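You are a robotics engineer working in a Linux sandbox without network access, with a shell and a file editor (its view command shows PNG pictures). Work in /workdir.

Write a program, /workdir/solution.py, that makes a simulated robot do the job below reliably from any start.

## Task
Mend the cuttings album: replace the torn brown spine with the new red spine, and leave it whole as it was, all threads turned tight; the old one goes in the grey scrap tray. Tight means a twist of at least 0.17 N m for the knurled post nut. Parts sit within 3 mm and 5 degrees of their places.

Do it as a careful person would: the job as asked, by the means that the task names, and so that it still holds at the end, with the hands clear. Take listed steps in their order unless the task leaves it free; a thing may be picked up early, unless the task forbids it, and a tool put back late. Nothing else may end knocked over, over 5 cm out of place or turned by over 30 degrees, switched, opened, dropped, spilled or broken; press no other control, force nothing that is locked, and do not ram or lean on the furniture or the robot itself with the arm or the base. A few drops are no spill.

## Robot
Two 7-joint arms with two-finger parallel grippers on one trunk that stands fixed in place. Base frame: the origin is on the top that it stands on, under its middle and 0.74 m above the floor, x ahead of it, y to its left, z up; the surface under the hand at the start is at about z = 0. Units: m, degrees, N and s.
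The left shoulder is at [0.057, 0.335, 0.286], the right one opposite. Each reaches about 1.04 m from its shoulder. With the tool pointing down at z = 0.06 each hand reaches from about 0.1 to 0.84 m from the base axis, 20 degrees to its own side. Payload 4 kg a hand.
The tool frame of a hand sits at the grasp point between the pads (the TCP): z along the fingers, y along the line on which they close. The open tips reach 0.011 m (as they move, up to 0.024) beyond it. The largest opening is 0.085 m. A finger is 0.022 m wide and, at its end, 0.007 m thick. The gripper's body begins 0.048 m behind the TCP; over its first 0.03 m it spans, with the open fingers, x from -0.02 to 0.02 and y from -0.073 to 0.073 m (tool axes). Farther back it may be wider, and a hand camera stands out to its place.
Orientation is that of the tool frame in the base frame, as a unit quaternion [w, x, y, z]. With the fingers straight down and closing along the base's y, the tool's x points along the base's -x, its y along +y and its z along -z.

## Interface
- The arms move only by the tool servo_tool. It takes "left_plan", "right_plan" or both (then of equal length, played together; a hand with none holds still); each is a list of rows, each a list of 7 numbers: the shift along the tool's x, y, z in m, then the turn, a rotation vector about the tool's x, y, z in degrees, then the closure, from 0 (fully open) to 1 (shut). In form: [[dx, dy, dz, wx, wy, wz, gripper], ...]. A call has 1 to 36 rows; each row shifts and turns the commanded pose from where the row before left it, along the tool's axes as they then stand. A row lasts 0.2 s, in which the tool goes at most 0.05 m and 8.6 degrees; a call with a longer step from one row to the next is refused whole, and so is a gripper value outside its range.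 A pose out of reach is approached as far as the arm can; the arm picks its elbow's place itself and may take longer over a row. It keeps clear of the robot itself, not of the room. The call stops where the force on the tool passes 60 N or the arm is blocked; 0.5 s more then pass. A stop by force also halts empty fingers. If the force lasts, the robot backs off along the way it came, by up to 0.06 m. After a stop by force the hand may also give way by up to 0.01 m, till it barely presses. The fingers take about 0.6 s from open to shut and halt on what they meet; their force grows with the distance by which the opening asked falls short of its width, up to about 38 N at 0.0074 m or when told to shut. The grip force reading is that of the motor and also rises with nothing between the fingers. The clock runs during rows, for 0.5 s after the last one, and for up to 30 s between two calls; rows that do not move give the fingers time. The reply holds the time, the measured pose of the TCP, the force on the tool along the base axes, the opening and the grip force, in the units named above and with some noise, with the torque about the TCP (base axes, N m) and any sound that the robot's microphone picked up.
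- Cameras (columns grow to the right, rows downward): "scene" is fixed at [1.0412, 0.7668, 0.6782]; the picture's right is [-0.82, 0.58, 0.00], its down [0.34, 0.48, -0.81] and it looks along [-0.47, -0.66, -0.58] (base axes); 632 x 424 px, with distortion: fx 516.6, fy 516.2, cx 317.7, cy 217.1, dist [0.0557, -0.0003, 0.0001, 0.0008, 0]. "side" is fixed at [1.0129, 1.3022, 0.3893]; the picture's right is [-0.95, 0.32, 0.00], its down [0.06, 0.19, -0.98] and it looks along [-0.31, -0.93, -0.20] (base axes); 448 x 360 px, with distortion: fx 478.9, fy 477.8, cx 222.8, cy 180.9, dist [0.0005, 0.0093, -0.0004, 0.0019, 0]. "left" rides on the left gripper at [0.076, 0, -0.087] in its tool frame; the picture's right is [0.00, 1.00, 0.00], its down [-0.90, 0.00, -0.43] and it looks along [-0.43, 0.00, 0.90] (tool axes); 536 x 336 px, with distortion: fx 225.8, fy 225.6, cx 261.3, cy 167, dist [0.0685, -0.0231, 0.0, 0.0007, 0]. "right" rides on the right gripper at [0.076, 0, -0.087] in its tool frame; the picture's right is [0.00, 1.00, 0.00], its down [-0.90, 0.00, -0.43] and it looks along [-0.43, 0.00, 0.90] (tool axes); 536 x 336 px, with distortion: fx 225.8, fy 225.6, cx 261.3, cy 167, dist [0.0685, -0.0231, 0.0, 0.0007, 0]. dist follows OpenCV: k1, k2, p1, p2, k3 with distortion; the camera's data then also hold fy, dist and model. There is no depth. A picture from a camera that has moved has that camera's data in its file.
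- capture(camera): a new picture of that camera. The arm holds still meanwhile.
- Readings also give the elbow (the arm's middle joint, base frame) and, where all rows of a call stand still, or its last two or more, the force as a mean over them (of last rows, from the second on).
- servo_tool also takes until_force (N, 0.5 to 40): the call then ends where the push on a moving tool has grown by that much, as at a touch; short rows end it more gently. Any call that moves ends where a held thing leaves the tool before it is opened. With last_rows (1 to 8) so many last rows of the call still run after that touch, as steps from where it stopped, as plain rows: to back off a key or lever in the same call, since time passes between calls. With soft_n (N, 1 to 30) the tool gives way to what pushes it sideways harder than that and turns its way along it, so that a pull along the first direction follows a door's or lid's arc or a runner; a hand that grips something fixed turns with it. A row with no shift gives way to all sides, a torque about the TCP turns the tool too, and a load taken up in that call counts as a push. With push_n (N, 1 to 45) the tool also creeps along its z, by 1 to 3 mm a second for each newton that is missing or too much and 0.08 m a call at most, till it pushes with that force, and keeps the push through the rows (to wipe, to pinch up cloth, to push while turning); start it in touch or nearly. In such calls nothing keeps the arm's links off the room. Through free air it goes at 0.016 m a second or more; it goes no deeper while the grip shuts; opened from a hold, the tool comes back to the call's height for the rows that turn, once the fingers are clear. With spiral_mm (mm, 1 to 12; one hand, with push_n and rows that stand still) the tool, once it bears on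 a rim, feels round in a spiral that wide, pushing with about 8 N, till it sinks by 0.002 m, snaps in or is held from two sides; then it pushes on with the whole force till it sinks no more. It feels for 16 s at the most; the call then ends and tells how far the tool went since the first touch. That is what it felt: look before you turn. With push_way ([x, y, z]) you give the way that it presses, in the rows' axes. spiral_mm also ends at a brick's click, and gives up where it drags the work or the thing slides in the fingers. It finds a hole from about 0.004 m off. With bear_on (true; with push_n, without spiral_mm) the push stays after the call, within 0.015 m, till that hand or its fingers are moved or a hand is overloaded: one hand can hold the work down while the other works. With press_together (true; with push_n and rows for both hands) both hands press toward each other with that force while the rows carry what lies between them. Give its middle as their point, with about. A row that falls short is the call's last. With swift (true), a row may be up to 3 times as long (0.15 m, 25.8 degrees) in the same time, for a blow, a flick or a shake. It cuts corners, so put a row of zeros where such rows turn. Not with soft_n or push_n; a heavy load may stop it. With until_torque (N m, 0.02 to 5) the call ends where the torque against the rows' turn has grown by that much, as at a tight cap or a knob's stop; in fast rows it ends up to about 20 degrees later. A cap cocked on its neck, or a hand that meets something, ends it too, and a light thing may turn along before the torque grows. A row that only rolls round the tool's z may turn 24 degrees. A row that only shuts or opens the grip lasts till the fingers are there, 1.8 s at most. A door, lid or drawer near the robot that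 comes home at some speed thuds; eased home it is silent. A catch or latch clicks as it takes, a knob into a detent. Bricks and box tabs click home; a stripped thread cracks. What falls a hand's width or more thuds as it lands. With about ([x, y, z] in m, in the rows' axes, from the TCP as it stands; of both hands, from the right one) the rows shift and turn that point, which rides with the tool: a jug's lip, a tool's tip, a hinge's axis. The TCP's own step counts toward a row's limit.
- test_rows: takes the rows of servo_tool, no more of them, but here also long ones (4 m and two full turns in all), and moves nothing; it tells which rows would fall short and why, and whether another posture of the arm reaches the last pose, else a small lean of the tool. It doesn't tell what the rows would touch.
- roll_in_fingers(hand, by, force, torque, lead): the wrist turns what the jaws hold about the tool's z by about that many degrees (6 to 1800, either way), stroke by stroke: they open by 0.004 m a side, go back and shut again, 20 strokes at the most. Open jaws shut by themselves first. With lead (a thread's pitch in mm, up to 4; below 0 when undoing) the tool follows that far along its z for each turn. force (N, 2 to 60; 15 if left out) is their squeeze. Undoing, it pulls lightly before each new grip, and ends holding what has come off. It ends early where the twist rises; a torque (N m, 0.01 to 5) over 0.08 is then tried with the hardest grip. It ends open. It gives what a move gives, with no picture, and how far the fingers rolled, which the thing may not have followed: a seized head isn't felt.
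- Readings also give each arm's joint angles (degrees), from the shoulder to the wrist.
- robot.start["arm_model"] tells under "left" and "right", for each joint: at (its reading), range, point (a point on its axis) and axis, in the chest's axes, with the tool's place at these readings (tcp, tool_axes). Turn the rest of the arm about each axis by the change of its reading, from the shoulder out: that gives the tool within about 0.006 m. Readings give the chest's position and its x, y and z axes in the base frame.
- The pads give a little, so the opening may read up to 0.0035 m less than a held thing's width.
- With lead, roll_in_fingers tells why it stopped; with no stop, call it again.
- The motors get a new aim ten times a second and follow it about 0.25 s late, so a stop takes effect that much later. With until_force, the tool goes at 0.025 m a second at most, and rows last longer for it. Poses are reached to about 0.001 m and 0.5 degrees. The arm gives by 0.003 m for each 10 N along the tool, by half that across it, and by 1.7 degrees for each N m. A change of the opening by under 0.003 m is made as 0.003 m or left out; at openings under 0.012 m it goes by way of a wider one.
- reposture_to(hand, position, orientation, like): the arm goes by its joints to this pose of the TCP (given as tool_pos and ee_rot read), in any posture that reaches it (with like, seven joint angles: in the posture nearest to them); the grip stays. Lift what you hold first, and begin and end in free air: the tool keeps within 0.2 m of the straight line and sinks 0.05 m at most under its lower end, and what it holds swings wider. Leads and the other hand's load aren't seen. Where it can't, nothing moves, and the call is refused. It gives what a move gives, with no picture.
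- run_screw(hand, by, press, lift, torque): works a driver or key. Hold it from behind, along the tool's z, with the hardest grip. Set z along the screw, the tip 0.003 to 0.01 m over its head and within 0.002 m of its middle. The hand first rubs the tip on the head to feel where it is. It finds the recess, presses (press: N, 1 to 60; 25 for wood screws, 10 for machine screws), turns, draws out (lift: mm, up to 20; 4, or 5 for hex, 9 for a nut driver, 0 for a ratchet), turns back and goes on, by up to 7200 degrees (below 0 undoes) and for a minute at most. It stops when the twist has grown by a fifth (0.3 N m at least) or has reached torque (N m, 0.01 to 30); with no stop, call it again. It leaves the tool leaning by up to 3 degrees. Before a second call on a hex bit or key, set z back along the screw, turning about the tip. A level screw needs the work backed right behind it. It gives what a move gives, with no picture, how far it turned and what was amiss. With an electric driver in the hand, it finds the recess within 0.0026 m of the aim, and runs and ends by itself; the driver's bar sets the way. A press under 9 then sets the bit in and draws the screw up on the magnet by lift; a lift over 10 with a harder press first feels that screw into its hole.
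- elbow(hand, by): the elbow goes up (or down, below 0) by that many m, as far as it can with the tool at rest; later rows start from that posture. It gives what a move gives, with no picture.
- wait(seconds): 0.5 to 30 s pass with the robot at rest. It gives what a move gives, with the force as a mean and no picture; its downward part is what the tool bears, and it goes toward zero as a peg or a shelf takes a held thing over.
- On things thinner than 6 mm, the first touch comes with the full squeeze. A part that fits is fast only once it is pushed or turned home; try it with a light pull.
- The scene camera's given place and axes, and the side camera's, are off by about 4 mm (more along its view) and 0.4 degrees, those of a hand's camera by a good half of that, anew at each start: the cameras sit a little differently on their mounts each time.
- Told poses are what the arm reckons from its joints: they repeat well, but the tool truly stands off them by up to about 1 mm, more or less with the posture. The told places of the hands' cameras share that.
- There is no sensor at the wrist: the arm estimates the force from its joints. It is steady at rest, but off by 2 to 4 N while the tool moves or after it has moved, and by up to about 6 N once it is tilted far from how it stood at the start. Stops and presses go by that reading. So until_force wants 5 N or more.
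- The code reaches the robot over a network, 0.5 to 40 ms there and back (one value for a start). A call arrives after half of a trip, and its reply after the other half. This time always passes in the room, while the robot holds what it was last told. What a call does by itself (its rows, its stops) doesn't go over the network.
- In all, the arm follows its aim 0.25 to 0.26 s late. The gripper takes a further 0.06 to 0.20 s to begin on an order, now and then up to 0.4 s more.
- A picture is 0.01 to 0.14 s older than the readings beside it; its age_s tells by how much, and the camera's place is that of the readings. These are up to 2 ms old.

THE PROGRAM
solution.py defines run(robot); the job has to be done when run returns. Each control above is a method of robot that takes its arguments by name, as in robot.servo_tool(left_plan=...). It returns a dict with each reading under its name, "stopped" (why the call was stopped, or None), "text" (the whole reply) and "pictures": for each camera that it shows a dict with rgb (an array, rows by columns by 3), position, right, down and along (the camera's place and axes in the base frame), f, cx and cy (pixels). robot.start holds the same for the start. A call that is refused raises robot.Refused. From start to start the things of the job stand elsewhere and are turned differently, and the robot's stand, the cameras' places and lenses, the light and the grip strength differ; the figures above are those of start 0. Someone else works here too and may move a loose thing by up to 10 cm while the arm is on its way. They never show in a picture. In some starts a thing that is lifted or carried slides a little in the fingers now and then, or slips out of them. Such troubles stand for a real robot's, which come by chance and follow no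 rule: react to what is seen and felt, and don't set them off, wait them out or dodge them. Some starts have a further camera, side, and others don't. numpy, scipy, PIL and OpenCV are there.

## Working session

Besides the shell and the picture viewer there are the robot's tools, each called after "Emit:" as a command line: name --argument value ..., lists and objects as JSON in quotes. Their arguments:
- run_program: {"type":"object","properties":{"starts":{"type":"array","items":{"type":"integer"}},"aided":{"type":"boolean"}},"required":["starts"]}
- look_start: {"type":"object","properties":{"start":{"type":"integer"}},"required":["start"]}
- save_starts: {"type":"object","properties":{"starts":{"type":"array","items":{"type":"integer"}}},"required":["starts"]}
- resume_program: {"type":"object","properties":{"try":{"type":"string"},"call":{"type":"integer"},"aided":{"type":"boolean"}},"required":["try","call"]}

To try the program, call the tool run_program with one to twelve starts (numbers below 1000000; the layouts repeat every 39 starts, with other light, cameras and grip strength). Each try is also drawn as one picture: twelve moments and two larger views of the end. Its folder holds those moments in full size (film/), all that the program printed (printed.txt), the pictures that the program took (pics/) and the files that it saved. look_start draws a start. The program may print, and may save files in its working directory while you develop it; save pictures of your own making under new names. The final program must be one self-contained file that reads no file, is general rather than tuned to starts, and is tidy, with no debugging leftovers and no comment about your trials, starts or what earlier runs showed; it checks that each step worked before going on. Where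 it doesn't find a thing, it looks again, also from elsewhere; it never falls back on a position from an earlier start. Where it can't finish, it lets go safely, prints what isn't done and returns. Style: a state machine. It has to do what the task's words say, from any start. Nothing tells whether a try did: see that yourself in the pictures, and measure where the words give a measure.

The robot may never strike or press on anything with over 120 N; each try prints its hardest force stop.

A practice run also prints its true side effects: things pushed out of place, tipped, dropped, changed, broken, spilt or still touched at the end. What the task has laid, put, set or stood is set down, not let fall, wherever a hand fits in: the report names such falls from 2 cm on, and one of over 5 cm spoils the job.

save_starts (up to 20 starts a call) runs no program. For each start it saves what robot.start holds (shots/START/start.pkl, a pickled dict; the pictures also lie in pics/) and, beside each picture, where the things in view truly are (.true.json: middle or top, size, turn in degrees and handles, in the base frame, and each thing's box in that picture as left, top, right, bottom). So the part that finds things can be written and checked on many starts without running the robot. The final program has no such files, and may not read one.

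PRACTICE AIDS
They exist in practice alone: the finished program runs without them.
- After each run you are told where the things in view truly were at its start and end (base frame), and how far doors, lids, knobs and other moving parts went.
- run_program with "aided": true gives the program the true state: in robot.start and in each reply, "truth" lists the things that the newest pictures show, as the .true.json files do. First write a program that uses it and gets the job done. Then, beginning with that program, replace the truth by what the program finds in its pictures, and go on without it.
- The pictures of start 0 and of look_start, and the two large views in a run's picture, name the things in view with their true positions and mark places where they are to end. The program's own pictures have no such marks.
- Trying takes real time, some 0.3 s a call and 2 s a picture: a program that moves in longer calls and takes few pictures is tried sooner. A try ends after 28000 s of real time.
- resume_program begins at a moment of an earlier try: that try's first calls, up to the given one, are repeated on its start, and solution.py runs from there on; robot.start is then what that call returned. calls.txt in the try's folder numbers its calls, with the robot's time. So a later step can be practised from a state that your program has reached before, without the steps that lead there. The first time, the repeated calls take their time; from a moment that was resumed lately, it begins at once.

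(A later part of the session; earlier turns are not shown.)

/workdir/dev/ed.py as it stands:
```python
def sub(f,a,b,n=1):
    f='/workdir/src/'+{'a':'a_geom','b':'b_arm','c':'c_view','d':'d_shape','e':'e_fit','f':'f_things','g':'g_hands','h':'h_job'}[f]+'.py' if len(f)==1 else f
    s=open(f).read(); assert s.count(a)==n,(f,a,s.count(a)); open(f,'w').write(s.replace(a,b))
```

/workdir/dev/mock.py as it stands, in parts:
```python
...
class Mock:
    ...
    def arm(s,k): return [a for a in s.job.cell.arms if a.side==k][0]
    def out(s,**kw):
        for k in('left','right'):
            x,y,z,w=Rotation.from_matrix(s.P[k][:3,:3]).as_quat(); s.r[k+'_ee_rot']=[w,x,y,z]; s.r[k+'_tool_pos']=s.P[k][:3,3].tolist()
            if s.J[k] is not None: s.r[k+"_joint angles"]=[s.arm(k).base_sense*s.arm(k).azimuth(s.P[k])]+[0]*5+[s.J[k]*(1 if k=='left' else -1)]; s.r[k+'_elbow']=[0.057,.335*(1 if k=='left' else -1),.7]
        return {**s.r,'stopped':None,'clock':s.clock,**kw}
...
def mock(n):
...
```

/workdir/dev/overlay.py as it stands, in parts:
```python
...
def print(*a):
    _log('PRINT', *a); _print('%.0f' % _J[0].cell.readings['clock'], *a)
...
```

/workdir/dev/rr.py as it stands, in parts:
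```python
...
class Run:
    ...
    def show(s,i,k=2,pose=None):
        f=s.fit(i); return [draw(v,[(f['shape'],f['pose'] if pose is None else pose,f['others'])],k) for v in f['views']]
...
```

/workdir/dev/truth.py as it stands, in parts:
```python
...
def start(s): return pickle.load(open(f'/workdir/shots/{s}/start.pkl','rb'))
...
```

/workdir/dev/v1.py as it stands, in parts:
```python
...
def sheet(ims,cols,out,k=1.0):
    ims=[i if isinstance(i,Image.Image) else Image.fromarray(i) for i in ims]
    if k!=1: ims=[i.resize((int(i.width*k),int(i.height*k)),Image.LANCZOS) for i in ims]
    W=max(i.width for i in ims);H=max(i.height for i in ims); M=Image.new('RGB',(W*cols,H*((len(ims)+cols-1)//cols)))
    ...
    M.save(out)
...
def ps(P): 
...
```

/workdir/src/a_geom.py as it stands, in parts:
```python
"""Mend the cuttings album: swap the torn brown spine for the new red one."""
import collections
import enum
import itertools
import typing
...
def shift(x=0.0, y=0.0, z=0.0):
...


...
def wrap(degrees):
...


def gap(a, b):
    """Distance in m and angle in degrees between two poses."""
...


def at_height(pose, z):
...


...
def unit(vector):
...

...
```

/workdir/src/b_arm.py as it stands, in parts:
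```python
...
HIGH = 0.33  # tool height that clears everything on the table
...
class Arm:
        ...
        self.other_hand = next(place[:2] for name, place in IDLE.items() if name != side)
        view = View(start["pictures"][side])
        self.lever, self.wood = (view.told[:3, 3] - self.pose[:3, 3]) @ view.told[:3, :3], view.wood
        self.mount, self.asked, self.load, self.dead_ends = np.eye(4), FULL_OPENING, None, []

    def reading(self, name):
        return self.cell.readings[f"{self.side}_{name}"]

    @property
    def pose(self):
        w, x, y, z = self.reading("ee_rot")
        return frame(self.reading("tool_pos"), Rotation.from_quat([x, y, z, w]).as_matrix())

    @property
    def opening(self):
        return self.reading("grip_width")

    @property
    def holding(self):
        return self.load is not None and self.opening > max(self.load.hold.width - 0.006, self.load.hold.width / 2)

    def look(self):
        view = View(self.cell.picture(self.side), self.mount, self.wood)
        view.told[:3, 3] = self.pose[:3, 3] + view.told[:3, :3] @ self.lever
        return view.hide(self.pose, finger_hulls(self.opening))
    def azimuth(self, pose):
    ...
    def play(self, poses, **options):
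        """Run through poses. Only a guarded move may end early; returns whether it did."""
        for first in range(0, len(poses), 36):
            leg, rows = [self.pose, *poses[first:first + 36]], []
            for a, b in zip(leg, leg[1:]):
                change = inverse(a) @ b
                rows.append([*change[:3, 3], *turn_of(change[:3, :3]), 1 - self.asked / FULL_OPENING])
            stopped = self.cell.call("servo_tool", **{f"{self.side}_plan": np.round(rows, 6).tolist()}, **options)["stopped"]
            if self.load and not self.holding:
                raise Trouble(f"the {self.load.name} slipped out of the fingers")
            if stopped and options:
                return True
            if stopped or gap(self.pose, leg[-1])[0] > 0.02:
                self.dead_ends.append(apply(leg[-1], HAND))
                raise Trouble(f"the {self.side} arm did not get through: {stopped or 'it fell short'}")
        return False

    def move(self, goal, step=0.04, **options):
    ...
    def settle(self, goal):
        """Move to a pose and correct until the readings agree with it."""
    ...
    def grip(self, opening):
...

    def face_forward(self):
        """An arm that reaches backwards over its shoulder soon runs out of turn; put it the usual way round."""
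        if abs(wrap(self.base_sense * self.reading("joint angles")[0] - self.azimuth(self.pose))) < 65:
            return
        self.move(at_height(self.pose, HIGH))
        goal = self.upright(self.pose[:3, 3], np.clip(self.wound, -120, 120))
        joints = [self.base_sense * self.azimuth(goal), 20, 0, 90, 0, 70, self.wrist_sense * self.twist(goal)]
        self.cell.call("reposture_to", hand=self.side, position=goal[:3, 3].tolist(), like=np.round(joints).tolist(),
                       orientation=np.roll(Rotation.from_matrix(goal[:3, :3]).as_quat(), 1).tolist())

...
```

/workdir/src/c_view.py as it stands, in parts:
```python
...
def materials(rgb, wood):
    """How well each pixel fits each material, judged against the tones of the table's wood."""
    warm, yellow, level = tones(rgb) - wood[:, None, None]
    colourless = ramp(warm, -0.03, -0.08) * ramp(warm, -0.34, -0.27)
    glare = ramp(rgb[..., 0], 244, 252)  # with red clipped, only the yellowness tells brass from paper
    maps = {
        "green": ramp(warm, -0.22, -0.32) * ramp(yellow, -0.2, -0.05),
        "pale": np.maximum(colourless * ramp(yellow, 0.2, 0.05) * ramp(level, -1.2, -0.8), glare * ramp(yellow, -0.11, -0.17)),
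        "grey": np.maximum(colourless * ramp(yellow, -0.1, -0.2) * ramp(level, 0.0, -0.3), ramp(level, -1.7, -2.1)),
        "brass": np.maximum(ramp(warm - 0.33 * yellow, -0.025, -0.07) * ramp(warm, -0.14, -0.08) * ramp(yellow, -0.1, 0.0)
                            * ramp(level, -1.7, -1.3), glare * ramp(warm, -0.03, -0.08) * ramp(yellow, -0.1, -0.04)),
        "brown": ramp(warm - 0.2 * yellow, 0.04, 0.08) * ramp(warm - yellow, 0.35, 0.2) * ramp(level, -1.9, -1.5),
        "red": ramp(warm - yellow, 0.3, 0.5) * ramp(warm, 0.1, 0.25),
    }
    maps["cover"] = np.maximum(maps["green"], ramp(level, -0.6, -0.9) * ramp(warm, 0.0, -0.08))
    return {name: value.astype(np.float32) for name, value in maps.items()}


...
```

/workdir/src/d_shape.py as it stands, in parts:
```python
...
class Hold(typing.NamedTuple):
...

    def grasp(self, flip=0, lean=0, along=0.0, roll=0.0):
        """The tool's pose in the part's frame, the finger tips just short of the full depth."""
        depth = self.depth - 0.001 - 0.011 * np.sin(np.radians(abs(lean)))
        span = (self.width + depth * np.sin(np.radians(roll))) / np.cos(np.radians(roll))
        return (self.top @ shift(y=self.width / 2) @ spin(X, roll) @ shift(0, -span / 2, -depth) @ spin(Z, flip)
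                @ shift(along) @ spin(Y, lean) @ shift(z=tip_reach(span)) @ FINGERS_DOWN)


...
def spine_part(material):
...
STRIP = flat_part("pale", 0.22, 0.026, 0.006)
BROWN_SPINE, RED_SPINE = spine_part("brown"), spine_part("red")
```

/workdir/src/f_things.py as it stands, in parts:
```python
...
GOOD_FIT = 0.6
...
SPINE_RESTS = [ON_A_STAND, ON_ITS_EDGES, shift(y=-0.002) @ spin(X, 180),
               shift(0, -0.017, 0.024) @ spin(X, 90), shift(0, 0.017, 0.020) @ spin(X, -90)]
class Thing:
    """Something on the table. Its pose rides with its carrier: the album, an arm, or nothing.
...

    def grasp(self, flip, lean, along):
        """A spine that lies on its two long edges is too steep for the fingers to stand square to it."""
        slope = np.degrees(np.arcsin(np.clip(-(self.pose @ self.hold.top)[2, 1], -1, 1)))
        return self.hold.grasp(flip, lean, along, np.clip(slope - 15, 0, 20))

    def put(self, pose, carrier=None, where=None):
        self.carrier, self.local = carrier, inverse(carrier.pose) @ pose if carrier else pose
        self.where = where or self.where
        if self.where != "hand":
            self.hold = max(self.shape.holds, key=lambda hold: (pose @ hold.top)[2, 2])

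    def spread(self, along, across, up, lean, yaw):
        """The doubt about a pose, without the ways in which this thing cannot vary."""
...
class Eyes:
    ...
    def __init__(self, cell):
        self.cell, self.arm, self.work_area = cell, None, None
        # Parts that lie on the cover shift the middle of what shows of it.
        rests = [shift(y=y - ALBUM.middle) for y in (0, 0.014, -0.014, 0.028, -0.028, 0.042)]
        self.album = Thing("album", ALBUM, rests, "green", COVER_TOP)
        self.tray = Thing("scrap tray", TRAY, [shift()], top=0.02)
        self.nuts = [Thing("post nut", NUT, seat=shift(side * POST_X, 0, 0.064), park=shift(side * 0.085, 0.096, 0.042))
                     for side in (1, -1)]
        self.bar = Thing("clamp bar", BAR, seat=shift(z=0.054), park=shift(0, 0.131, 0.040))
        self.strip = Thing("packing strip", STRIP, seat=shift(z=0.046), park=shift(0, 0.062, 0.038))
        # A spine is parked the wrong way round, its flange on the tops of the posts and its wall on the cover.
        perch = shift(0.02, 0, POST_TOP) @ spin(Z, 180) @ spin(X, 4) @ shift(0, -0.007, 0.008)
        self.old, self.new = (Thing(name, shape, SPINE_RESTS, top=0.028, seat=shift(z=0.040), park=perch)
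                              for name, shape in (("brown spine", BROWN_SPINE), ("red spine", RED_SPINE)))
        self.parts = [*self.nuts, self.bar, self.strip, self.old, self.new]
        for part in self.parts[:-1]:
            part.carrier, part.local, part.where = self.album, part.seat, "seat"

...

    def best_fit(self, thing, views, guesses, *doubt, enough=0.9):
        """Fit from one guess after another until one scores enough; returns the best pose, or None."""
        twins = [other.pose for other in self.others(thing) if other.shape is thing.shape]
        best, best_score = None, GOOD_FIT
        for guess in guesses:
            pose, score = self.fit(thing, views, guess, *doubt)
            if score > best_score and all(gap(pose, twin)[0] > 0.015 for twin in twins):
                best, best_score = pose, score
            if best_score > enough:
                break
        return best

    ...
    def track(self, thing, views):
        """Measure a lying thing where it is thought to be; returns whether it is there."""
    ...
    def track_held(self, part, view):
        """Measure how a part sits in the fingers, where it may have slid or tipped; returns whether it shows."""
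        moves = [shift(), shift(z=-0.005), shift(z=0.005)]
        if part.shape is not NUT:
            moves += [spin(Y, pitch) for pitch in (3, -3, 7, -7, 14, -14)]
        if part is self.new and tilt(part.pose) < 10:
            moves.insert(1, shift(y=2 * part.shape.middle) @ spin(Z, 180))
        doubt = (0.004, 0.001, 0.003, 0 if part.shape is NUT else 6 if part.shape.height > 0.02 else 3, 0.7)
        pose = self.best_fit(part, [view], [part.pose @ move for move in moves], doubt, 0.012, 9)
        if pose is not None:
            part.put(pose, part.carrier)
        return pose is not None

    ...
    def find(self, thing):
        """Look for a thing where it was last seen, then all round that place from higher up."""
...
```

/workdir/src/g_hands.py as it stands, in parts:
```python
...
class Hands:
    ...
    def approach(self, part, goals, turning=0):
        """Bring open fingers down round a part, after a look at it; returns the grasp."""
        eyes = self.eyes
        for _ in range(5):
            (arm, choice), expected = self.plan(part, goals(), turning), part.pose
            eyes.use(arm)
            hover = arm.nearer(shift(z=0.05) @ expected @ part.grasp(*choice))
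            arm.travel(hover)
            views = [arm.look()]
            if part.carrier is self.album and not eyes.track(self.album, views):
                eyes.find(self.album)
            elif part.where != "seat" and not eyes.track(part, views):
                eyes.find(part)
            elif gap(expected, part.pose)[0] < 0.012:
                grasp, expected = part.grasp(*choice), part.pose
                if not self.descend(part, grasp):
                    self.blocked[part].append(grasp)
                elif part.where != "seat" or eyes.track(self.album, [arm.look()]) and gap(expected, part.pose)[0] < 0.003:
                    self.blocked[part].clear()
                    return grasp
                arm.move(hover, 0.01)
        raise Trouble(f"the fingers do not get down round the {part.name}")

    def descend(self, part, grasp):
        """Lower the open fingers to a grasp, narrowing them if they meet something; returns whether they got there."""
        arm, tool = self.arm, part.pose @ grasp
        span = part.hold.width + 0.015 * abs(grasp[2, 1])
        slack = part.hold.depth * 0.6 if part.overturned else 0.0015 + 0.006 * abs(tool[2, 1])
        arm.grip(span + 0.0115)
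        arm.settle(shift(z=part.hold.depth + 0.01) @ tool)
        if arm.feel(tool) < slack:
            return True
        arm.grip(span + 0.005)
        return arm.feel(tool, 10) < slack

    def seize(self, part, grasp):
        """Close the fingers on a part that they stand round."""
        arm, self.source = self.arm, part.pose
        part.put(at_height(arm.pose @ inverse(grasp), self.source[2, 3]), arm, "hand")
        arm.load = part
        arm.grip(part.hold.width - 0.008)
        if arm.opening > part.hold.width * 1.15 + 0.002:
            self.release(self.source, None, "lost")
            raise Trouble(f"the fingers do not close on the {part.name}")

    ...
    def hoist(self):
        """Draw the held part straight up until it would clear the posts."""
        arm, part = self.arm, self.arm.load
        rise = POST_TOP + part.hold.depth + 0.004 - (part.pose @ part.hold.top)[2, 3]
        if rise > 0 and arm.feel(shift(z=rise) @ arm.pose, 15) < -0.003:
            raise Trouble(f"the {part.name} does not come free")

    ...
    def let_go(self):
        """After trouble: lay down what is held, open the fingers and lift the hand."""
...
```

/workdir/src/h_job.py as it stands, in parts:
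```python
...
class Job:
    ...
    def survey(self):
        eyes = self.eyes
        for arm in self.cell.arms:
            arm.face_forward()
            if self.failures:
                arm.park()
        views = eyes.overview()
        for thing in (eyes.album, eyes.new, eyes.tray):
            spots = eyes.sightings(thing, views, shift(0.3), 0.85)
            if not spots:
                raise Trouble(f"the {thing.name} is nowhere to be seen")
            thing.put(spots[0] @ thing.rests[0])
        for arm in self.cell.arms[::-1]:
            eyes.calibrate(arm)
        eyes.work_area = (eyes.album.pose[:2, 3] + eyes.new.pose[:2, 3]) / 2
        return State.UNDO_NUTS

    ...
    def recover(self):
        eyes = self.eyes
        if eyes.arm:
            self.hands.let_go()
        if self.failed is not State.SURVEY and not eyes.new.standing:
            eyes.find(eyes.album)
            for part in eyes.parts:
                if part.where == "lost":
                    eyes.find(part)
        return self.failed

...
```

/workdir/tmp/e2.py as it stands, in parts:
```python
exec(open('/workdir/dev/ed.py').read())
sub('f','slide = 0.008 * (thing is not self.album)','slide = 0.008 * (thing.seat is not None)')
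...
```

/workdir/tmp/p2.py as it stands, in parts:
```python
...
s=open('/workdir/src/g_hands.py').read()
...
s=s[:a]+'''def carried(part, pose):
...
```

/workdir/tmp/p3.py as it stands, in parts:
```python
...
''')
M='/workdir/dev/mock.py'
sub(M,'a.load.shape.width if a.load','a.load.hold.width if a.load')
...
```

```bash
cd /workdir/runs && d=$(ls -d 019_start58*); awk '$1>585 && $1<675' $d/log.txt | awk '!/  fit/ || $6>0.5' | cut -c1-130 | tail -40
```

```text
 587.3 #216    fit116 brown hand 0.87 d -0.2 0.1 0.2 y0.2 p0.1 r-0.9
 587.3 #216    fit117 brown hand 0.86 d -0.2 0.1 5.1 y0.2 p0.0 r-1.4
 587.3 #216    fit118 brown hand 0.87 d -0.1 0.1 -4.6 y0.1 p0.2 r-0.2
 587.3 #216    fit119 brown hand 0.87 d -0.1 0.1 0.2 y0.2 p-2.9 r-0.5
 587.3 #216    fit120 brown hand 0.87 d -0.1 0.1 0.2 y0.2 p3.1 r-1.0
 587.3 #216    fit121 brown hand 0.55 d 0.0 0.7 -3.7 y0.1 p-1.4 r-1.8
 587.3 #216    fit122 brown hand 0.87 d -0.1 0.1 0.2 y0.2 p7.0 r-1.2
 587.3 #216    fit124 brown hand 0.55 d 0.6 -0.4 4.8 y-0.0 p6.8 r-0.5
 587.3 #216   held brown spine True -0.9 0.8 -15.7 y0.2 p-0.2 r8.9 w43.6
 587.3 #216    fit125 tray loose 1.00 d 0.0 0.1 -0.0 y-0.5 p0.0 r0.0
 590.4 #218   DROP brown spine in album frame -231.1 -14.5 107.5 y6.2 p0.4 r44.8
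 594.7 #221 PRINT Trouble while putting the brown spine in the tray: the brown spine slipped out of the fingers.
 594.7 #221 RECOVER
 594.7 #221   release brown spine lost
 607.6 #233    fit130 album loose 0.97 d -0.1 -0.3 0.1 y0.0 p0.0 r0.0
 607.6 #233   identify album True loose 491.5 165.9 0.0 y79.4 p0.0 r0.0 cpu6
 620.9 #245    fit139 brown lost 0.68 d -20.1 -0.5 2.1 y-0.4 p-0.7 r17.5
 620.9 #245    fit144 brown lost 0.66 d 19.7 9.9 -4.4 y0.2 p-0.7 r-19.2
 620.9 #245    fit159 brown lost 0.69 d 8.2 31.9 11.2 y-0.4 p-0.6 r16.4
 620.9 #245    fit179 brown lost 0.68 d 0.3 15.4 5.5 y-9.4 p2.3 r17.4
 620.9 #245    fit184 brown lost 0.68 d 1.7 15.8 5.5 y8.6 p2.4 r17.2
 620.9 #245    fit189 brown lost 0.66 d 1.1 25.8 -7.9 y-8.8 p2.3 r-19.2
 620.9 #245    fit194 brown lost 0.66 d -0.8 25.8 -7.9 y9.2 p2.3 r-19.1
 620.9 #245   identify brown spine True loose 436.4 -83.8 20.1 y93.6 p-0.4 r-73.6 cpu22
 620.9 #245 SCRAP_OLD
 647.1 #255    fit219 tray loose 0.99 d -4.9 1.0 -0.3 y0.8 p0.0 r0.0
 647.1 #255   identify scrap tray True loose 505.3 -150.9 0.0 y84.8 p0.0 r0.0 cpu22
 647.1 #255   plan brown spine left (0, 0, 0)
 649.8 #258    fit222 brown loose 0.91 d 0.9 -0.2 0.6 y0.4 p-0.1 r0.0
 657.2 #264   around brown spine -0.1 0.2 0.2 y-0.1 p-0.4 r-0.1
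 664.6 #268    fit225 brown hand 0.59 d 0.0 0.1 -0.1 y0.1 p0.5 r1.4
 664.6 #268    fit226 brown hand 0.58 d 1.0 0.6 4.0 y0.1 p0.5 r-0.7
 664.6 #268    fit228 brown hand 0.59 d -0.0 0.1 -0.1 y0.1 p-2.5 r1.4
 664.6 #268    fit229 brown hand 0.58 d 0.0 0.1 -0.1 y0.1 p3.5 r1.4
 664.6 #268   held brown spine False 0.0 17.1 -36.1 y0.0 p0.0 r-90.0 w34.4
 670.0 #270   release brown spine lost
 672.4 #272 PRINT Trouble while putting the brown spine in the tray: the brown spine does not come up as it should.
 672.4 #272 RECOVER
```

```bash
cd /workdir && cat > tmp/a4.py <<'E'
exec(open('/workdir/dev/rr.py').read())
r=Run('019_start62'); cs=[c for c in r.v if 354<c<400]; print(cs)
ims=[]
for i,(k,c,d) in enumerate(r.rec):
    if k=='fit' and 354<c<400 and d['shape']=='RED_SPINE' and d['score']>.6: print(i,c,d['score'],ps(d['pose'])); last=i; ims.append((c,i))
ims=r.show(ims[0][1],1)+r.show(ims[-1][1],1)
r=Run('019_start58'); ims+=r.show(225,1)
sheet(ims,2,'tmp/s.png',1.5)
E
python3 tmp/a4.py; ls -d runs/*start23* runs/*start62*; for d in runs/01[0-7]*start23* runs/01[0-7]*start62*; do echo $d; grep -a -A12 "identify red" $d/log.txt | grep -a -v "  fit" | cut -c1-140 | head -8; done
```

```text
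[360, 365, 377, 388, 399]
348 365 0.922215672411579  467.01  244.73  17.47  yaw  104.05 pitch -0.02 roll -41.44
351 377 0.8451461711529721  467.39  246.27  18.34  yaw  104.01 pitch  0.01 roll -40.64
354 388 0.8582617860950675  467.38  246.17  18.84  yaw  103.84 pitch  0.05 roll -41.48
357 399 0.8582942772001739  467.26  245.95  19.85  yaw  103.72 pitch  0.50 roll -41.68
runs/006_start23
runs/017_start62
runs/018_start62
runs/019_start62
runs/01[0-7]*start23*
runs/017_start62grep: runs/01[0-7]*start23*/log.txt: No such file or directory
```

View /workdir/tmp/s.png

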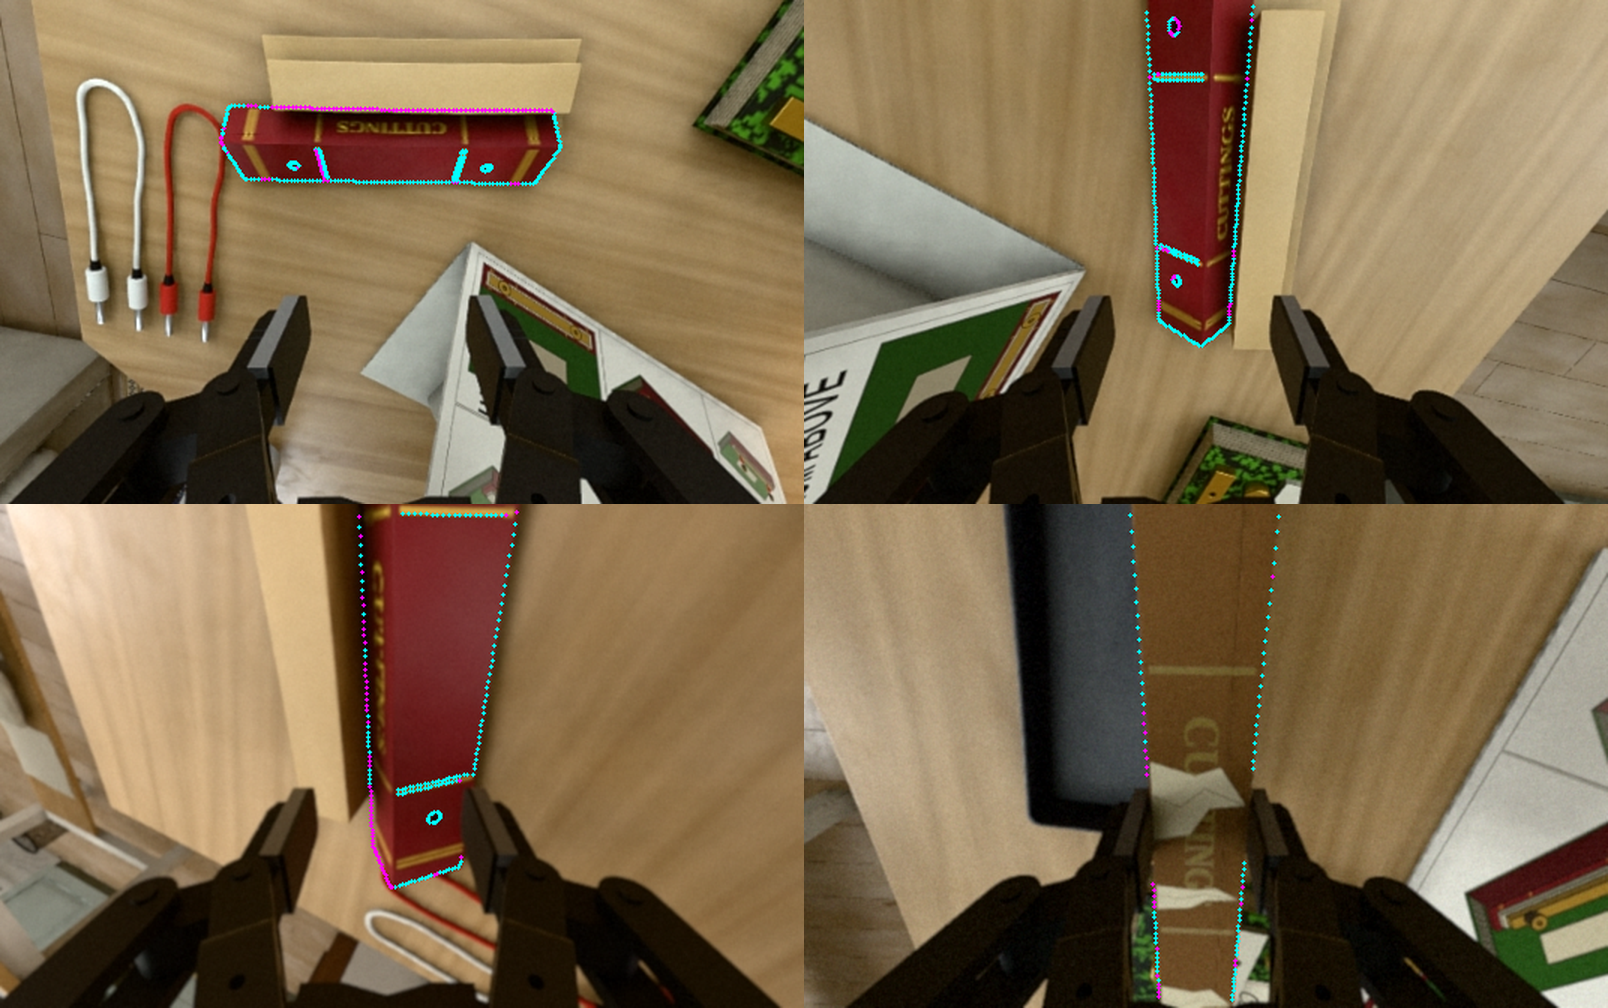

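```bash
cd /workdir/runs && d=$(ls -d 019_start62*); awk '($1>=381 && $1<=385)||($1>=403 && $1<=406)||($1>=524 && $1<=533)' $d/moves.txt | sed 's/el \[[^]]*\]//; s/J \[[^]]*\]//; s/\["left joints.*//' | cut -c1-200; echo; for d in 01[5-9]*; do s=${d#*start}; l=$(grep -a -m1 "identify red" $d/log.txt | awk '{print $(NF-4),$(NF-2),$(NF-1)}'); n=$(awk '/identify red/{f=1} f&&/around red/{exit} f&&/plan red/{c++} f&&/stopped/{z=z" "$(NF-8)} END{print c, z}' $d/log.txt); echo $d L$((s%39)) $l $n $(grep -a -m1 "held red" $d/log.txt | awk '{print $(NF-4),$(NF-3),$(NF-1),$NF}'); done | sort -t L -k2 -n | column -t | cut -c1-130
```

```text
381 847.9 servo l n1 | 470.6 244.5 46.3 y105.9 p-5.8 r-20.7 | e 0.3 -0.3 0.1 y0.2 p-0.1 r-0.1 |   F [-0.6, -1.6, -0.5] w61.2 
382 848.6 servo l n1 | 470.5 244.5 46.2 y105.9 p-5.8 r-20.7 | e 0.3 -0.2 0.2 y0.2 p-0.1 r-0.1 |   F [-0.6, -1.6, -0.6] w61.2 
383 850.1 servo l n9 | 469.1 244.8 41.1 y106.0 p-5.3 r-20.9 | e -1.7 -3.6 -12.2 y0.0 p0.4 r0.2 |   F [-0.1, -0.9, 0.1] w61.2 
384 851.1 servo l n1 | 469.1 244.9 40.9 y106.0 p-5.3 r-20.9 | e -0.1 0.0 0.2 y0.0 p0.0 r0.0 |   F [0.4, -0.3, -0.8] w54.3 
385 852.9 servo l n7 | 470.6 244.6 36.0 y106.4 p-5.6 r-21.1 | e -0.6 -3.1 -7.0 y-0.3 p-0.1 r0.3 |   F [-0.1, -0.7, -1.2] w54.3 
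403 871.0 servo l n1 | 461.1 283.7 47.4 y105.5 p-4.7 r-21.5 | e -0.2 -0.7 0.5 y0.2 p0.5 r-0.2 |   F [-0.8, -1.3, -2.4] w60.4 
404 871.7 servo l n1 | 459.9 283.1 47.4 y106.0 p-5.3 r-22.1 | e 0.0 0.5 -0.0 y-0.0 p-0.2 r0.3 |   F [0.0, -0.7, -1.6] w60.4 
405 874.0 servo l n9 | 460.5 282.9 33.1 y105.9 p-5.1 r-21.5 | e 0.0 -1.4 -3.3 y0.1 p-0.0 r-0.3 |   F [-1.6, -0.8, -0.7] w60.4 
406 875.6 servo l n1 | 462.4 282.9 38.9 y106.1 p-4.7 r-21.9 | e -0.0 -3.8 -4.8 y-0.3 p0.3 r0.4 |   F [0.1, 0.3, 13.3] w37.2 
524 1044.3 servo l n1 | 458.9 302.9 46.2 y-74.2 p5.5 r18.7 | e 0.1 -1.1 0.1 y-0.3 p0.1 r0.1 |   F [-0.2, -0.3, -1.0] w60.4 
525 1045.0 servo l n1 | 459.7 303.4 46.2 y-74.7 p5.5 r18.7 | e 0.4 -0.2 0.4 y0.1 p-0.0 r-0.0 |   F [-0.2, -0.8, -0.8] w60.4 
526 1047.3 servo l n9 | 459.8 303.2 34.8 y-74.7 p5.5 r18.7 | e 0.8 1.9 -5.8 y0.1 p-0.0 r-0.0 |   F [-1.5, -0.6, 0.3] w60.4 
527 1048.2 servo l n1 | 460.0 303.2 34.7 y-74.7 p5.5 r18.7 | e -0.1 0.2 0.2 y0.0 p0.0 r0.0 |   F [-1.1, -0.5, -1.2] w54.3 
528 1049.5 servo l n4 | 460.4 302.8 30.4 y-74.7 p5.5 r18.7 | e -0.2 1.0 -1.5 y0.1 p-0.0 r-0.0 |   F [-1.9, 0.1, 2.4] w54.3 
529 1050.7 servo l n1 | 461.0 302.6 30.9 y-74.6 p5.3 r19.2 | e -0.3 0.7 -0.3 y-0.1 p-0.2 r-0.5 |   F [-2.8, 0.4, 4.8] w47.5 
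530 1056.4 servo l n26 | 459.8 303.5 78.4 y-74.7 p5.6 r18.7 | e 0.9 -2.1 3.2 y0.2 p0.3 r0.5 |   F [-0.1, -0.6, -2.6] w47.1 
531 1057.3 servo l n2 | 460.1 302.9 82.4 y-74.7 p5.5 r18.7 | e -0.6 0.2 -0.1 y-0.0 p-0.1 r-0.1 |   F [0.0, -0.3, -2.0] w47.1 
532 1058.0 servo l n1 | 459.8 303.0 113.0 y-74.7 p5.6 r18.5 | e 0.1 -0.4 0.4 y0.0 p0.1 r0.2 |   F [-0.7, -0.2, -3.2] w47.1 
533 1060.5 servo l n10 | 603.5 -8.2 114.2 y-100.8 p5.5 r18.9 | e 0.4 0.7 -1.0 y-0.1 p-0.1 r-0.4 |   F [0.2, -1.4, -2.4] w47.1 
bash: column: command not found
```

```bash
cd /workdir/runs && f(){ d=$(ls -d 019_start$1*); echo == $1; awk -v a=$2 -v b=$3 '$1>=a && $1<=b' $d/log.txt | grep -a -v "  fit[0-9]\|identify album\|identify scrap" | sed 's/stopped in row.* z\([0-9]\)/z\1/; s/F \[.*//' | cut -c1-120; }; f 41 620 830 | head -32; f 48 620 1100 | head -64; f 66 1030 1200 | head -22; f 62 1230 1240
```

```text
== 41
 621.0 #240   DROP brown spine in album frame -269.1 -74.6 105.8 y26.4 p0.1 r45.0
 625.3 #243 PRINT Trouble while putting the brown spine in the tray: the brown spine slipped out of the fingers.
 625.3 #243 RECOVER
 625.3 #243   release brown spine lost
 654.5 #269   identify brown spine True loose 493.0 -185.4 34.6 y83.9 p-6.1 r-32.3 cpu25
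 654.5 #269 SCRAP_OLD
 683.3 #279   plan brown spine right (0, 0, 0)
 692.2 #288    servo r  z53.4 w59.5 
 694.5 #290    servo r  z54.1 w53.6 
 696.0 #291   plan brown spine right (180, 0, -0.04)
 712.9 #305    servo r  z53.2 w60.8 
 715.2 #307    servo r  z54.0 w54.1 
 716.8 #308   plan brown spine right (0, 0, -0.04)
 732.0 #321    servo r  z53.7 w59.5 
 734.3 #323    servo r  z54.1 w53.6 
 735.8 #324   plan brown spine right (180, 0, -0.06)
 751.8 #337    servo r  z53.7 w60.0 
 755.4 #340   plan brown spine right (0, 0, -0.06)
 770.4 #353    servo r  z54.0 w60.0 
 774.4 #355    servo r  z43.1 w48.3 
 775.9 #356 PRINT Trouble while putting the brown spine in the tray: the fingers do not get down round the brown spine.
 775.9 #356 RECOVER
 789.9 #367 SCRAP_OLD
 801.7 #377   plan brown spine right (0, 0, 0)
 811.2 #386   around brown spine -0.1 0.1 0.4 y0.5 p0.0 r0.1
 818.3 #390   held brown spine True 0.9 4.7 -8.6 y0.3 p-0.3 r-17.4 w47.2
 820.0 #392   held brown spine True 0.9 4.3 -10.6 y-0.1 p-2.0 r-12.1 w47.2
 827.4 #396   lowered True 1.1 -0.3 -1.3 y-0.5 p0.0 r0.1
 827.4 #396   release brown spine tray
 829.8 #399 FIT_SPINE
== 48
 620.0 #233   DROP brown spine in album frame -33.9 -7.9 104.8 y-1.2 p0.6 r51.5
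 624.4 #236 PRINT Trouble while putting the brown spine in the tray: the brown spine slipped out of the fingers.
 624.4 #236 RECOVER
 624.4 #236   release brown spine lost
 649.0 #258   identify brown spine True loose 514.3 59.5 51.1 y55.2 p-0.3 r-49.6 cpu32
 649.0 #258 SCRAP_OLD
 685.7 #270   plan brown spine right (180, 0, 0)
 715.7 #292   identify brown spine True loose 514.7 59.7 51.5 y55.2 p-0.0 r-48.9 cpu61
 715.7 #292   plan brown spine right (180, 0, 0)
 764.0 #309   identify brown spine True loose 514.9 59.8 51.5 y55.2 p-0.0 r-48.5 cpu84
 764.0 #309   plan brown spine right (180, 0, 0)
 808.8 #327   identify brown spine True loose 514.8 59.7 51.3 y55.2 p-0.0 r-48.6 cpu106
 808.8 #327   plan brown spine right (180, 0, 0)
 854.0 #347   identify brown spine True loose 515.0 59.5 51.4 y55.2 p-0.0 r-48.5 cpu131
 854.0 #347   plan brown spine right (180, 0, 0)
 897.8 #365   identify brown spine True loose 514.9 59.5 51.7 y55.2 p-0.1 r-47.8 cpu159
 897.8 #365 PRINT Trouble while putting the brown spine in the tray: the fingers do not get down round the brown spine.
 897.8 #365 RECOVER
 938.1 #377 SCRAP_OLD
 948.7 #387   plan brown spine right (180, 0, 0)
 969.5 #401   around brown spine 0.4 -0.3 -1.2 y-0.0 p0.1 r0.2
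 975.2 #405   held brown spine False -0.0 -17.4 -35.8 y-180.0 p0.0 r-90.0 w33.9
 979.9 #407   release brown spine lost
 982.2 #409 PRINT Trouble while putting the brown spine in the tray: the brown spine does not come up as it should.
 982.2 #409 RECOVER
1008.8 #432   identify brown spine True loose 514.7 59.9 51.5 y55.2 p0.1 r-48.6 cpu187
1008.8 #432 SCRAP_OLD
1042.7 #442   plan brown spine right (180, 0, 0)
1069.8 #462   identify brown spine True loose 515.0 59.3 51.7 y55.1 p-0.0 r-48.1 cpu210
1069.8 #462   plan brown spine right (180, 0, 0)
== 66
1032.7 #524   DROP red spine in album frame 13.0 -19.2 105.9 y159.3 p0.1 r36.1
1038.2 #527 PRINT Trouble while fitting the red spine: the red spine slipped out of the fingers.
1038.2 #527 RECOVER
1038.2 #527   release red spine lost
1067.9 #550   identify red spine True loose 636.3 148.6 36.8 y-100.8 p-8.9 r-48.6 cpu46
1067.9 #550 FIT_SPINE
1067.9 #550   plan red spine left (0, 45, -0.02)
1086.4 #564    servo l  z71.0 w60.8 
1089.0 #566    servo l  z66.6 w54.1 
1090.4 #567   plan red spine left (180, 45, 0.04)
1118.8 #588 PRINT Trouble while fitting the red spine: the left arm does not reach.
1118.8 #588 RECOVER
1139.3 #604 FIT_SPINE
1139.3 #604   plan red spine left (0, 45, -0.06)
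1164.7 #624    servo l  z66.4 w60.8 
1167.7 #626    servo l  z60.9 w54.4 
1169.0 #627   plan red spine left (180, 45, 0.04)
1199.1 #649    servo l  z66.9 w60.5 
== 62
1232.9 #670   DROP red spine in album frame 18.1 8.1 106.6 y165.6 p-0.1 r44.5
1234.0 #671    SOUND heard: thud, thud
1235.9 #672    SOUND heard: thud
1237.2 #673 PRINT Trouble while fitting the red spine: the red spine slipped out of the fingers.
1237.2 #673 RECOVER
1237.2 #673   release red spine lost
```

```bash
cd /workdir/runs && python3 - <<'E'
import glob,re,collections
R=collections.defaultdict(list)
for d in sorted(glob.glob('*_start*')):
    try: t=open(d+'/log.txt',errors='ignore').read()
    except: continue
    s=int(d.split('start')[1]); 
    if 'around red' in t: R[s%39].append(d[:3]+('+' if 'mended' in t else '-'))
print([ (l,R[l]) for l in range(39)])
E
d=$(ls -d 019_start52*); awk '($1>=700 && $1<=717)||($1>=846)' $d/moves.txt | sed 's/el \[[^]]*\]//; s/"left joints.*//; s/"right joints.*//;s/hand out of reach, approached as far as the arm can//' | cut -c1-260 | tail -24
```

```text
[(0, ['015+']), (1, ['016+']), (2, ['015+', '019+']), (3, ['016+']), (4, ['015+']), (5, ['015+']), (6, ['014+']), (7, ['016+']), (8, ['016+']), (9, ['015+', '019+']), (10, ['016+']), (11, ['015+']), (12, ['016+']), (13, ['016+', '019-']), (14, ['016+']), (15, ['016+']), (16, ['016+']), (17, ['016+', '019+']), (18, ['015+']), (19, ['016+']), (20, ['017-', '018+']), (21, ['017+']), (22, ['015+', '019+']), (23, ['019-']), (24, ['018+']), (25, ['015+', '019+']), (26, ['015+', '019+']), (27, ['018-', '019+']), (28, ['017+']), (29, ['017-', '019+']), (30, ['015-']), (31, ['017+']), (32, ['015+']), (33, ['018-', '019+']), (34, ['017-']), (35, ['018+']), (36, ['018+']), (37, []), (38, [])]
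700 1322.4 elbow l n0 | 650.2 132.2 94.7 y60.4 p37.9 r-59.4 | e  | J [-12  56 -14 113  57 -51  45]  F [-0.5, -2.7, -0.5] w54.3 ['left : row 1']
702 1323.7 servo l n1 | 650.2 132.5 94.6 y60.4 p37.9 r-59.4 | e -0.3 0.0 -0.2 y0.0 p0.0 r0.0 | J [-13  56 -14 113  57 -51  45]  F [-0.4, -2.5, -0.3] w60.4 [
703 1324.7 servo l n2 | 650.1 133.8 71.1 y57.7 p37.8 r-61.6 | e 2.8 -3.6 -2.1 y-0.1 p-0.0 r-0.1 | J [-13  61 -13 112  58 -54  48]  F [-2.6, -1.0, 8.3] w60.0 [
704 1325.4 servo l n1 | 650.4 133.8 70.2 y58.1 p37.9 r-60.7 | e 2.1 -3.2 -1.6 y-0.4 p-0.2 r-0.7 | J [-13  61 -13 111  59 -53  47]  F [-4.4, -0.1, 15.1] w60.0 [
705 1326.1 servo l n1 | 650.3 134.1 70.3 y58.3 p37.9 r-60.9 | e 2.0 -3.3 -1.9 y-0.5 p-0.4 r-0.4 | J [-13  61 -13 112  58 -53  47]  F [-6.4, 2.1, 23.8] w59.7 [
706 1326.9 servo l n1 | 650.0 133.9 70.5 y58.0 p37.7 r-61.1 | e 2.4 -3.2 -2.0 y-0.2 p-0.3 r-0.3 | J [-13  61 -13 112  58 -53  48]  F [-8.5, 4.7, 31.4] w59.7 [
707 1328.4 servo l n5 | 648.1 132.8 103.1 y56.5 p37.3 r-63.9 | e -8.8 13.2 6.1 y0.9 p0.8 r1.8 | J [-14  58 -14 114  58 -54  48]  F [-0.4, -2.2, -0.7] w60.4 [
708 1329.8 servo l n4 | 647.6 132.7 229.6 y56.6 p37.3 r-63.7 | e 0.0 0.6 -0.1 y0.1 p-0.1 r-0.1 | J [-17  40 -19 114  67 -45  29]  F [-0.7, -1.8, -1.0] w60.4 [
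709 1332.8 servo l n10 | 648.4 132.6 229.8 y56.5 p-0.2 r0.0 | e 0.0 -0.4 0.2 y0.1 p-0.2 r-0.0 | J [ 29  48  28  50 159 -86 -64]  F [-1.3, -0.4, 1.0] w60.4 [
710 1334.0 elbow l n0 | 648.5 132.8 229.8 y56.5 p0.1 r-0.1 | e  | J [ 26  47  19  50 166 -84 -68]  F [-1.1, -0.1, 1.3] w60.4 ['left : row 1']
711 1335.9 servo l n6 | 629.8 100.2 229.9 y100.2 p0.0 r0.0 | e 0.5 -0.3 -0.0 y-0.2 p-0.0 r-0.1 | J [  37   49   39   52  151  -87 -107]  F [-1.4, 1.0, 1.1] w60.4 [
712 1337.4 elbow l n0 | 629.8 100.3 230.1 y100.1 p0.1 r-0.1 | e  | J [  28   46   16   52  168  -83 -116]  F [-1.5, -0.2, 0.6] w60.4 ['left : row 1']
713 1339.3 servo l n6 | 609.5 68.0 229.5 y143.5 p-0.1 r0.0 | e -0.4 0.9 0.4 y0.1 p-0.1 r-0.1 | J [  42   48   42   54  150  -87 -153]  F [-0.9, -0.1, 0.4] w60.4 [
714 1340.7 elbow l n0 | 609.8 68.4 230.1 y143.4 p-0.1 r0.0 | e  | J [  35   46   24   54  163  -84 -160]  F [-1.0, -0.3, 0.0] w60.4 ['left : row 1']
715 1343.5 servo l n5 | 594.6 42.6 229.3 y179.9 p0.2 r-0.2 | e 0.1 -0.8 0.7 y0.0 p0.2 r0.2 | J [  55   67   98   56  106 -108 -175]  F [-0.1, 0.6, 0.7] w60.4 [
716 1344.4 elbow l n0 | 594.6 42.6 229.4 y179.9 p0.2 r-0.2 | e  | J [  55   67   98   56  106 -108 -175]  F [-0.1, 0.7, 0.6] w60.4 ['left : row 1']
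717 1346.2 servo l n5 | 592.9 41.7 229.5 y-178.6 p0.2 r-0.1 | e 27.3 -13.1 0.5 y34.9 p0.2 r0.1 | J [  54   74  113   56   92 -117 -176]  F [-1.0, 0.9, 0.3] w60.4 ['left : row 1 (row 1: joint 6, 7 at its end (1 is at the shoulder); short by 0.006 m and 6.0 degr
846 1525.5 elbow r n0 | 578.6 10.7 200.2 y-174.8 p-0.1 r0.1 | e  | J [  58   73  104   54   96 -111 -176]  F [0.4, -0.7, -0.8] w48.3 ['right : row 1']
847 1526.2 servo r n4 | 577.2 10.7 199.0 y-175.0 p-0.1 r0.1 | e -3.2 -4.1 1.3 y-31.1 p-0.1 r-0.1 | J [  59   73  104   55   96 -111 -175]  F [0.1, -1.1, -0.8] w48.3 ['right : row 1 (row 1: joint 7 at its end (1 is at the shoulder); short by 0.003 m and 10.0 de
848 1527.1 elbow r n0 | 577.2 10.8 199.1 y-174.8 p-0.1 r0.1 | e  | J [  59   73  104   55   96 -111 -175]  F [0.1, -1.2, -0.9] w48.3 ['right : row 1']
849 1527.8 servo r n1 | 577.2 10.8 199.1 y-174.8 p-0.1 r0.1 | e 0.0 0.0 0.0 y0.0 p0.0 r0.0 | J [  59   73  104   55   96 -111 -175]  F [0.0, -1.1, -0.8] w48.3 [
850 1528.8 servo r n4 | 576.5 9.5 209.7 y-174.8 p-0.1 r0.1 | e -0.6 1.0 120.3 y0.0 p0.0 r0.0 | J [  57   76  114   54   87 -118 -176]  F [-0.2, -0.9, -0.8] w48.3 ['right : row 1 (row 1: joint 6, 7 at its end (1 is at the shoulder); short by 0.022 m and 0.0 deg
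```

```bash
cd /workdir && cat > tmp/e3.py <<'E'
exec(open('/workdir/dev/ed.py').read())
sub('d','''    def grasp(self, flip=0, lean=0, along=0.0, roll=0.0):
        """The tool's pose in the part's frame, the finger tips just short of the full depth."""
        depth = self.depth - 0.001 - 0.011 * np.sin(np.radians(abs(lean)))
        span = (self.width + depth * np.sin(np.radians(roll))) / np.cos(np.radians(roll))
''','''    def span(self, roll):
        """The opening at which fingers meet the part if they stand so many degrees out of square to it."""
        return (self.width + 0.004 * np.sin(np.radians(roll))) / np.cos(np.radians(roll))

    def grasp(self, flip=0, lean=0, along=0.0, roll=0.0):
        """The tool's pose in the part's frame, the finger tips just short of the full depth."""
        span, depth = self.span(roll), self.depth - 0.001 - 0.011 * np.sin(np.radians(abs(lean)))
''')
sub('f','''    def grasp(self, flip, lean, along):
        """A spine that lies on its two long edges is too steep for the fingers to stand square to it."""
        slope = np.degrees(np.arcsin(np.clip(-(self.pose @ self.hold.top)[2, 1], -1, 1)))
        return self.hold.grasp(flip, lean, along, np.clip(slope - 15, 0, 20))
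''','''    @property
    def roll(self):
        """A spine that lies on its two long edges is too steep for the fingers to stand square to it."""
        slope = np.degrees(np.arcsin(np.clip(-self.pose[2, 1], -1, 1)))
        return 0.0 if self.overturned else float(np.interp(slope, [15, 35, 42, 54], [0, 20, 20, 34]))

    def grasp(self, flip, lean, along):
        return self.hold.grasp(flip, lean, along, self.roll)
''')
sub('f','''        if self.where != "hand":
            self.hold = max(self.shape.holds, key=lambda hold: (pose @ hold.top)[2, 2])
''','''        if self.where != "hand":
            upright = pose[2, 2] > (0.47 if pose[2, 1] < 0 else 0.7)
            self.hold = self.shape.holds[0] if upright else max(self.shape.holds, key=lambda hold: (pose @ hold.top)[2, 2])
''')
sub('g','''        span = part.hold.width + 0.015 * abs(grasp[2, 1])
        slack = part.hold.depth * 0.6 if part.overturned else 0.0015 + 0.006 * abs(tool[2, 1])
        arm.grip(span + 0.0115)
        arm.settle(shift(z=part.hold.depth + 0.01) @ tool)
''','''        span, across = part.hold.span(part.roll), tool[:3, 1]
        slack = part.hold.depth * 0.6 if part.overturned else 0.0015 + 0.006 * abs(across[2])
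        way = unit(Z - across * across[2]) * (part.hold.depth + 0.01 + 0.03 * abs(across[2]))  # in the pads' plane
        arm.grip(span + 0.0115)
        arm.settle(shift(*way) @ tool)
''')
sub('g','''        arm, self.source = self.arm, part.pose
        part.put(''','''        arm, self.source, span = self.arm, part.pose, part.hold.span(part.roll)
        part.put(''')
sub('g','if arm.opening > part.hold.width * 1.15 + 0.002:','if arm.opening > span + 0.004:')
sub('g','15) < -0.003:','15) < -0.007:')
sub('g','''        eyes = self.eyes
        for _ in range(5):
            (arm, choice)''','''        eyes, sure = self.eyes, False
        for _ in range(5):
            (arm, choice)''')
sub('g','''            elif part.where != "seat" and not eyes.track(part, views):
                eyes.find(part)
''','''            elif part.where != "seat" and not eyes.track(part, views) and not sure:
                eyes.find(part)
                sure = gap(expected, part.pose)[0] < 0.004  # it lies still, and merely shows badly from the grasp
''')
sub('f','''    def best_fit(self, thing, views, guesses, *doubt, enough=0.9):''','''    def best_fit(self, thing, views, guesses, *doubt, least=GOOD_FIT, enough=0.9):''')
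sub('f','best, best_score = None, GOOD_FIT','best, best_score = None, least')
sub('f','for move in moves], doubt, 0.012, 9)','for move in moves], doubt, 0.012, 9, least=0.5)')
sub('c','''    return {name: value.astype''','''    maps["torn"] = np.maximum(maps["brown"], 0.5 * maps["pale"])
    return {name: value.astype''')
sub('d','spine_part("brown")','spine_part("torn")')
sub('f','''        self.old, self.new = (Thing(name, shape, SPINE_RESTS, top=0.028, seat=shift(z=0.040), park=perch)
                              for name, shape in (("brown spine", BROWN_SPINE), ("red spine", RED_SPINE)))''','''        self.old, self.new = (Thing(f"{colour} spine", shape, SPINE_RESTS, colour, 0.028, shift(z=0.040), perch)
                              for colour, shape in (("brown", BROWN_SPINE), ("red", RED_SPINE)))''')
sub('b','''            if stopped or gap(self.pose, leg[-1])[0] > 0.02:
''','''            if stopped or np.any(np.greater(gap(self.pose, leg[-1]), (0.02, 10))):
''')
sub('b','''    def face_forward(self):
        """An arm that reaches backwards over its shoulder soon runs out of turn; put it the usual way round."""
        if abs(wrap(self.base_sense * self.reading("joint angles")[0] - self.azimuth(self.pose))) < 65:
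            return
        self.move(at_height(self.pose, HIGH))
''','''    def untangle(self):
        """An arm with its shoulder or its wrist bent backwards soon runs out of turn; put it the usual way round."""
        shoulder, *_, forearm, wrist, _ = self.reading("joint angles")
        if abs(wrap(self.base_sense * shoulder - self.azimuth(self.pose))) < 65 and wrist > 0 and abs(forearm) < 100:
            return
        with contextlib.suppress(Trouble):
            self.move(at_height(self.pose, HIGH))
''')
sub('a','import collections\n','import collections\nimport contextlib\n')
sub('h','arm.face_forward()','arm.untangle()')
sub('h','''        if eyes.arm:
            self.hands.let_go()
''','''        if eyes.arm:
            self.hands.let_go()
            eyes.arm.untangle()
''')
sub('/workdir/dev/mock.py',"+[0]*5+[","+[0]*4+[70]+[")
E
python3 tmp/e3.py; python3 - <<'E'
import pickle,numpy as np
for n in range(39):
    s=pickle.load(open(f'/workdir/shots/{n}/start.pkl','rb'))
    for k in('left','right'):
        j=s[k+'_joint angles']
        if j[5]<=20 or abs(j[4])>=60 or abs(j[0])>70: print(n,k,j)
E
cd /workdir/runs; cat 01[5689]*/moves.txt | python3 -c "
import sys,re,numpy as np
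J=np.array([list(map(int,m.group(1).split())) for l in sys.stdin for m in [re.search(r'J \[([^\]]*)\]',l)] if m])
print(np.percentile(np.abs(J[:,4]),[50,99,99.5,99.9]),np.percentile(J[:,5],[0.1,.5,1,50]))"
```

```text
3 right [118.4, -42.4, 78.1, 101.7, 41.3, 89.2, 134.9]
25 left [-129.8, -43.2, -72.3, 102.2, -40.7, 92.8, -119.0]
[ 10.    67.48 117.48 167.  ] [-93. -53.   4.  64.]
```

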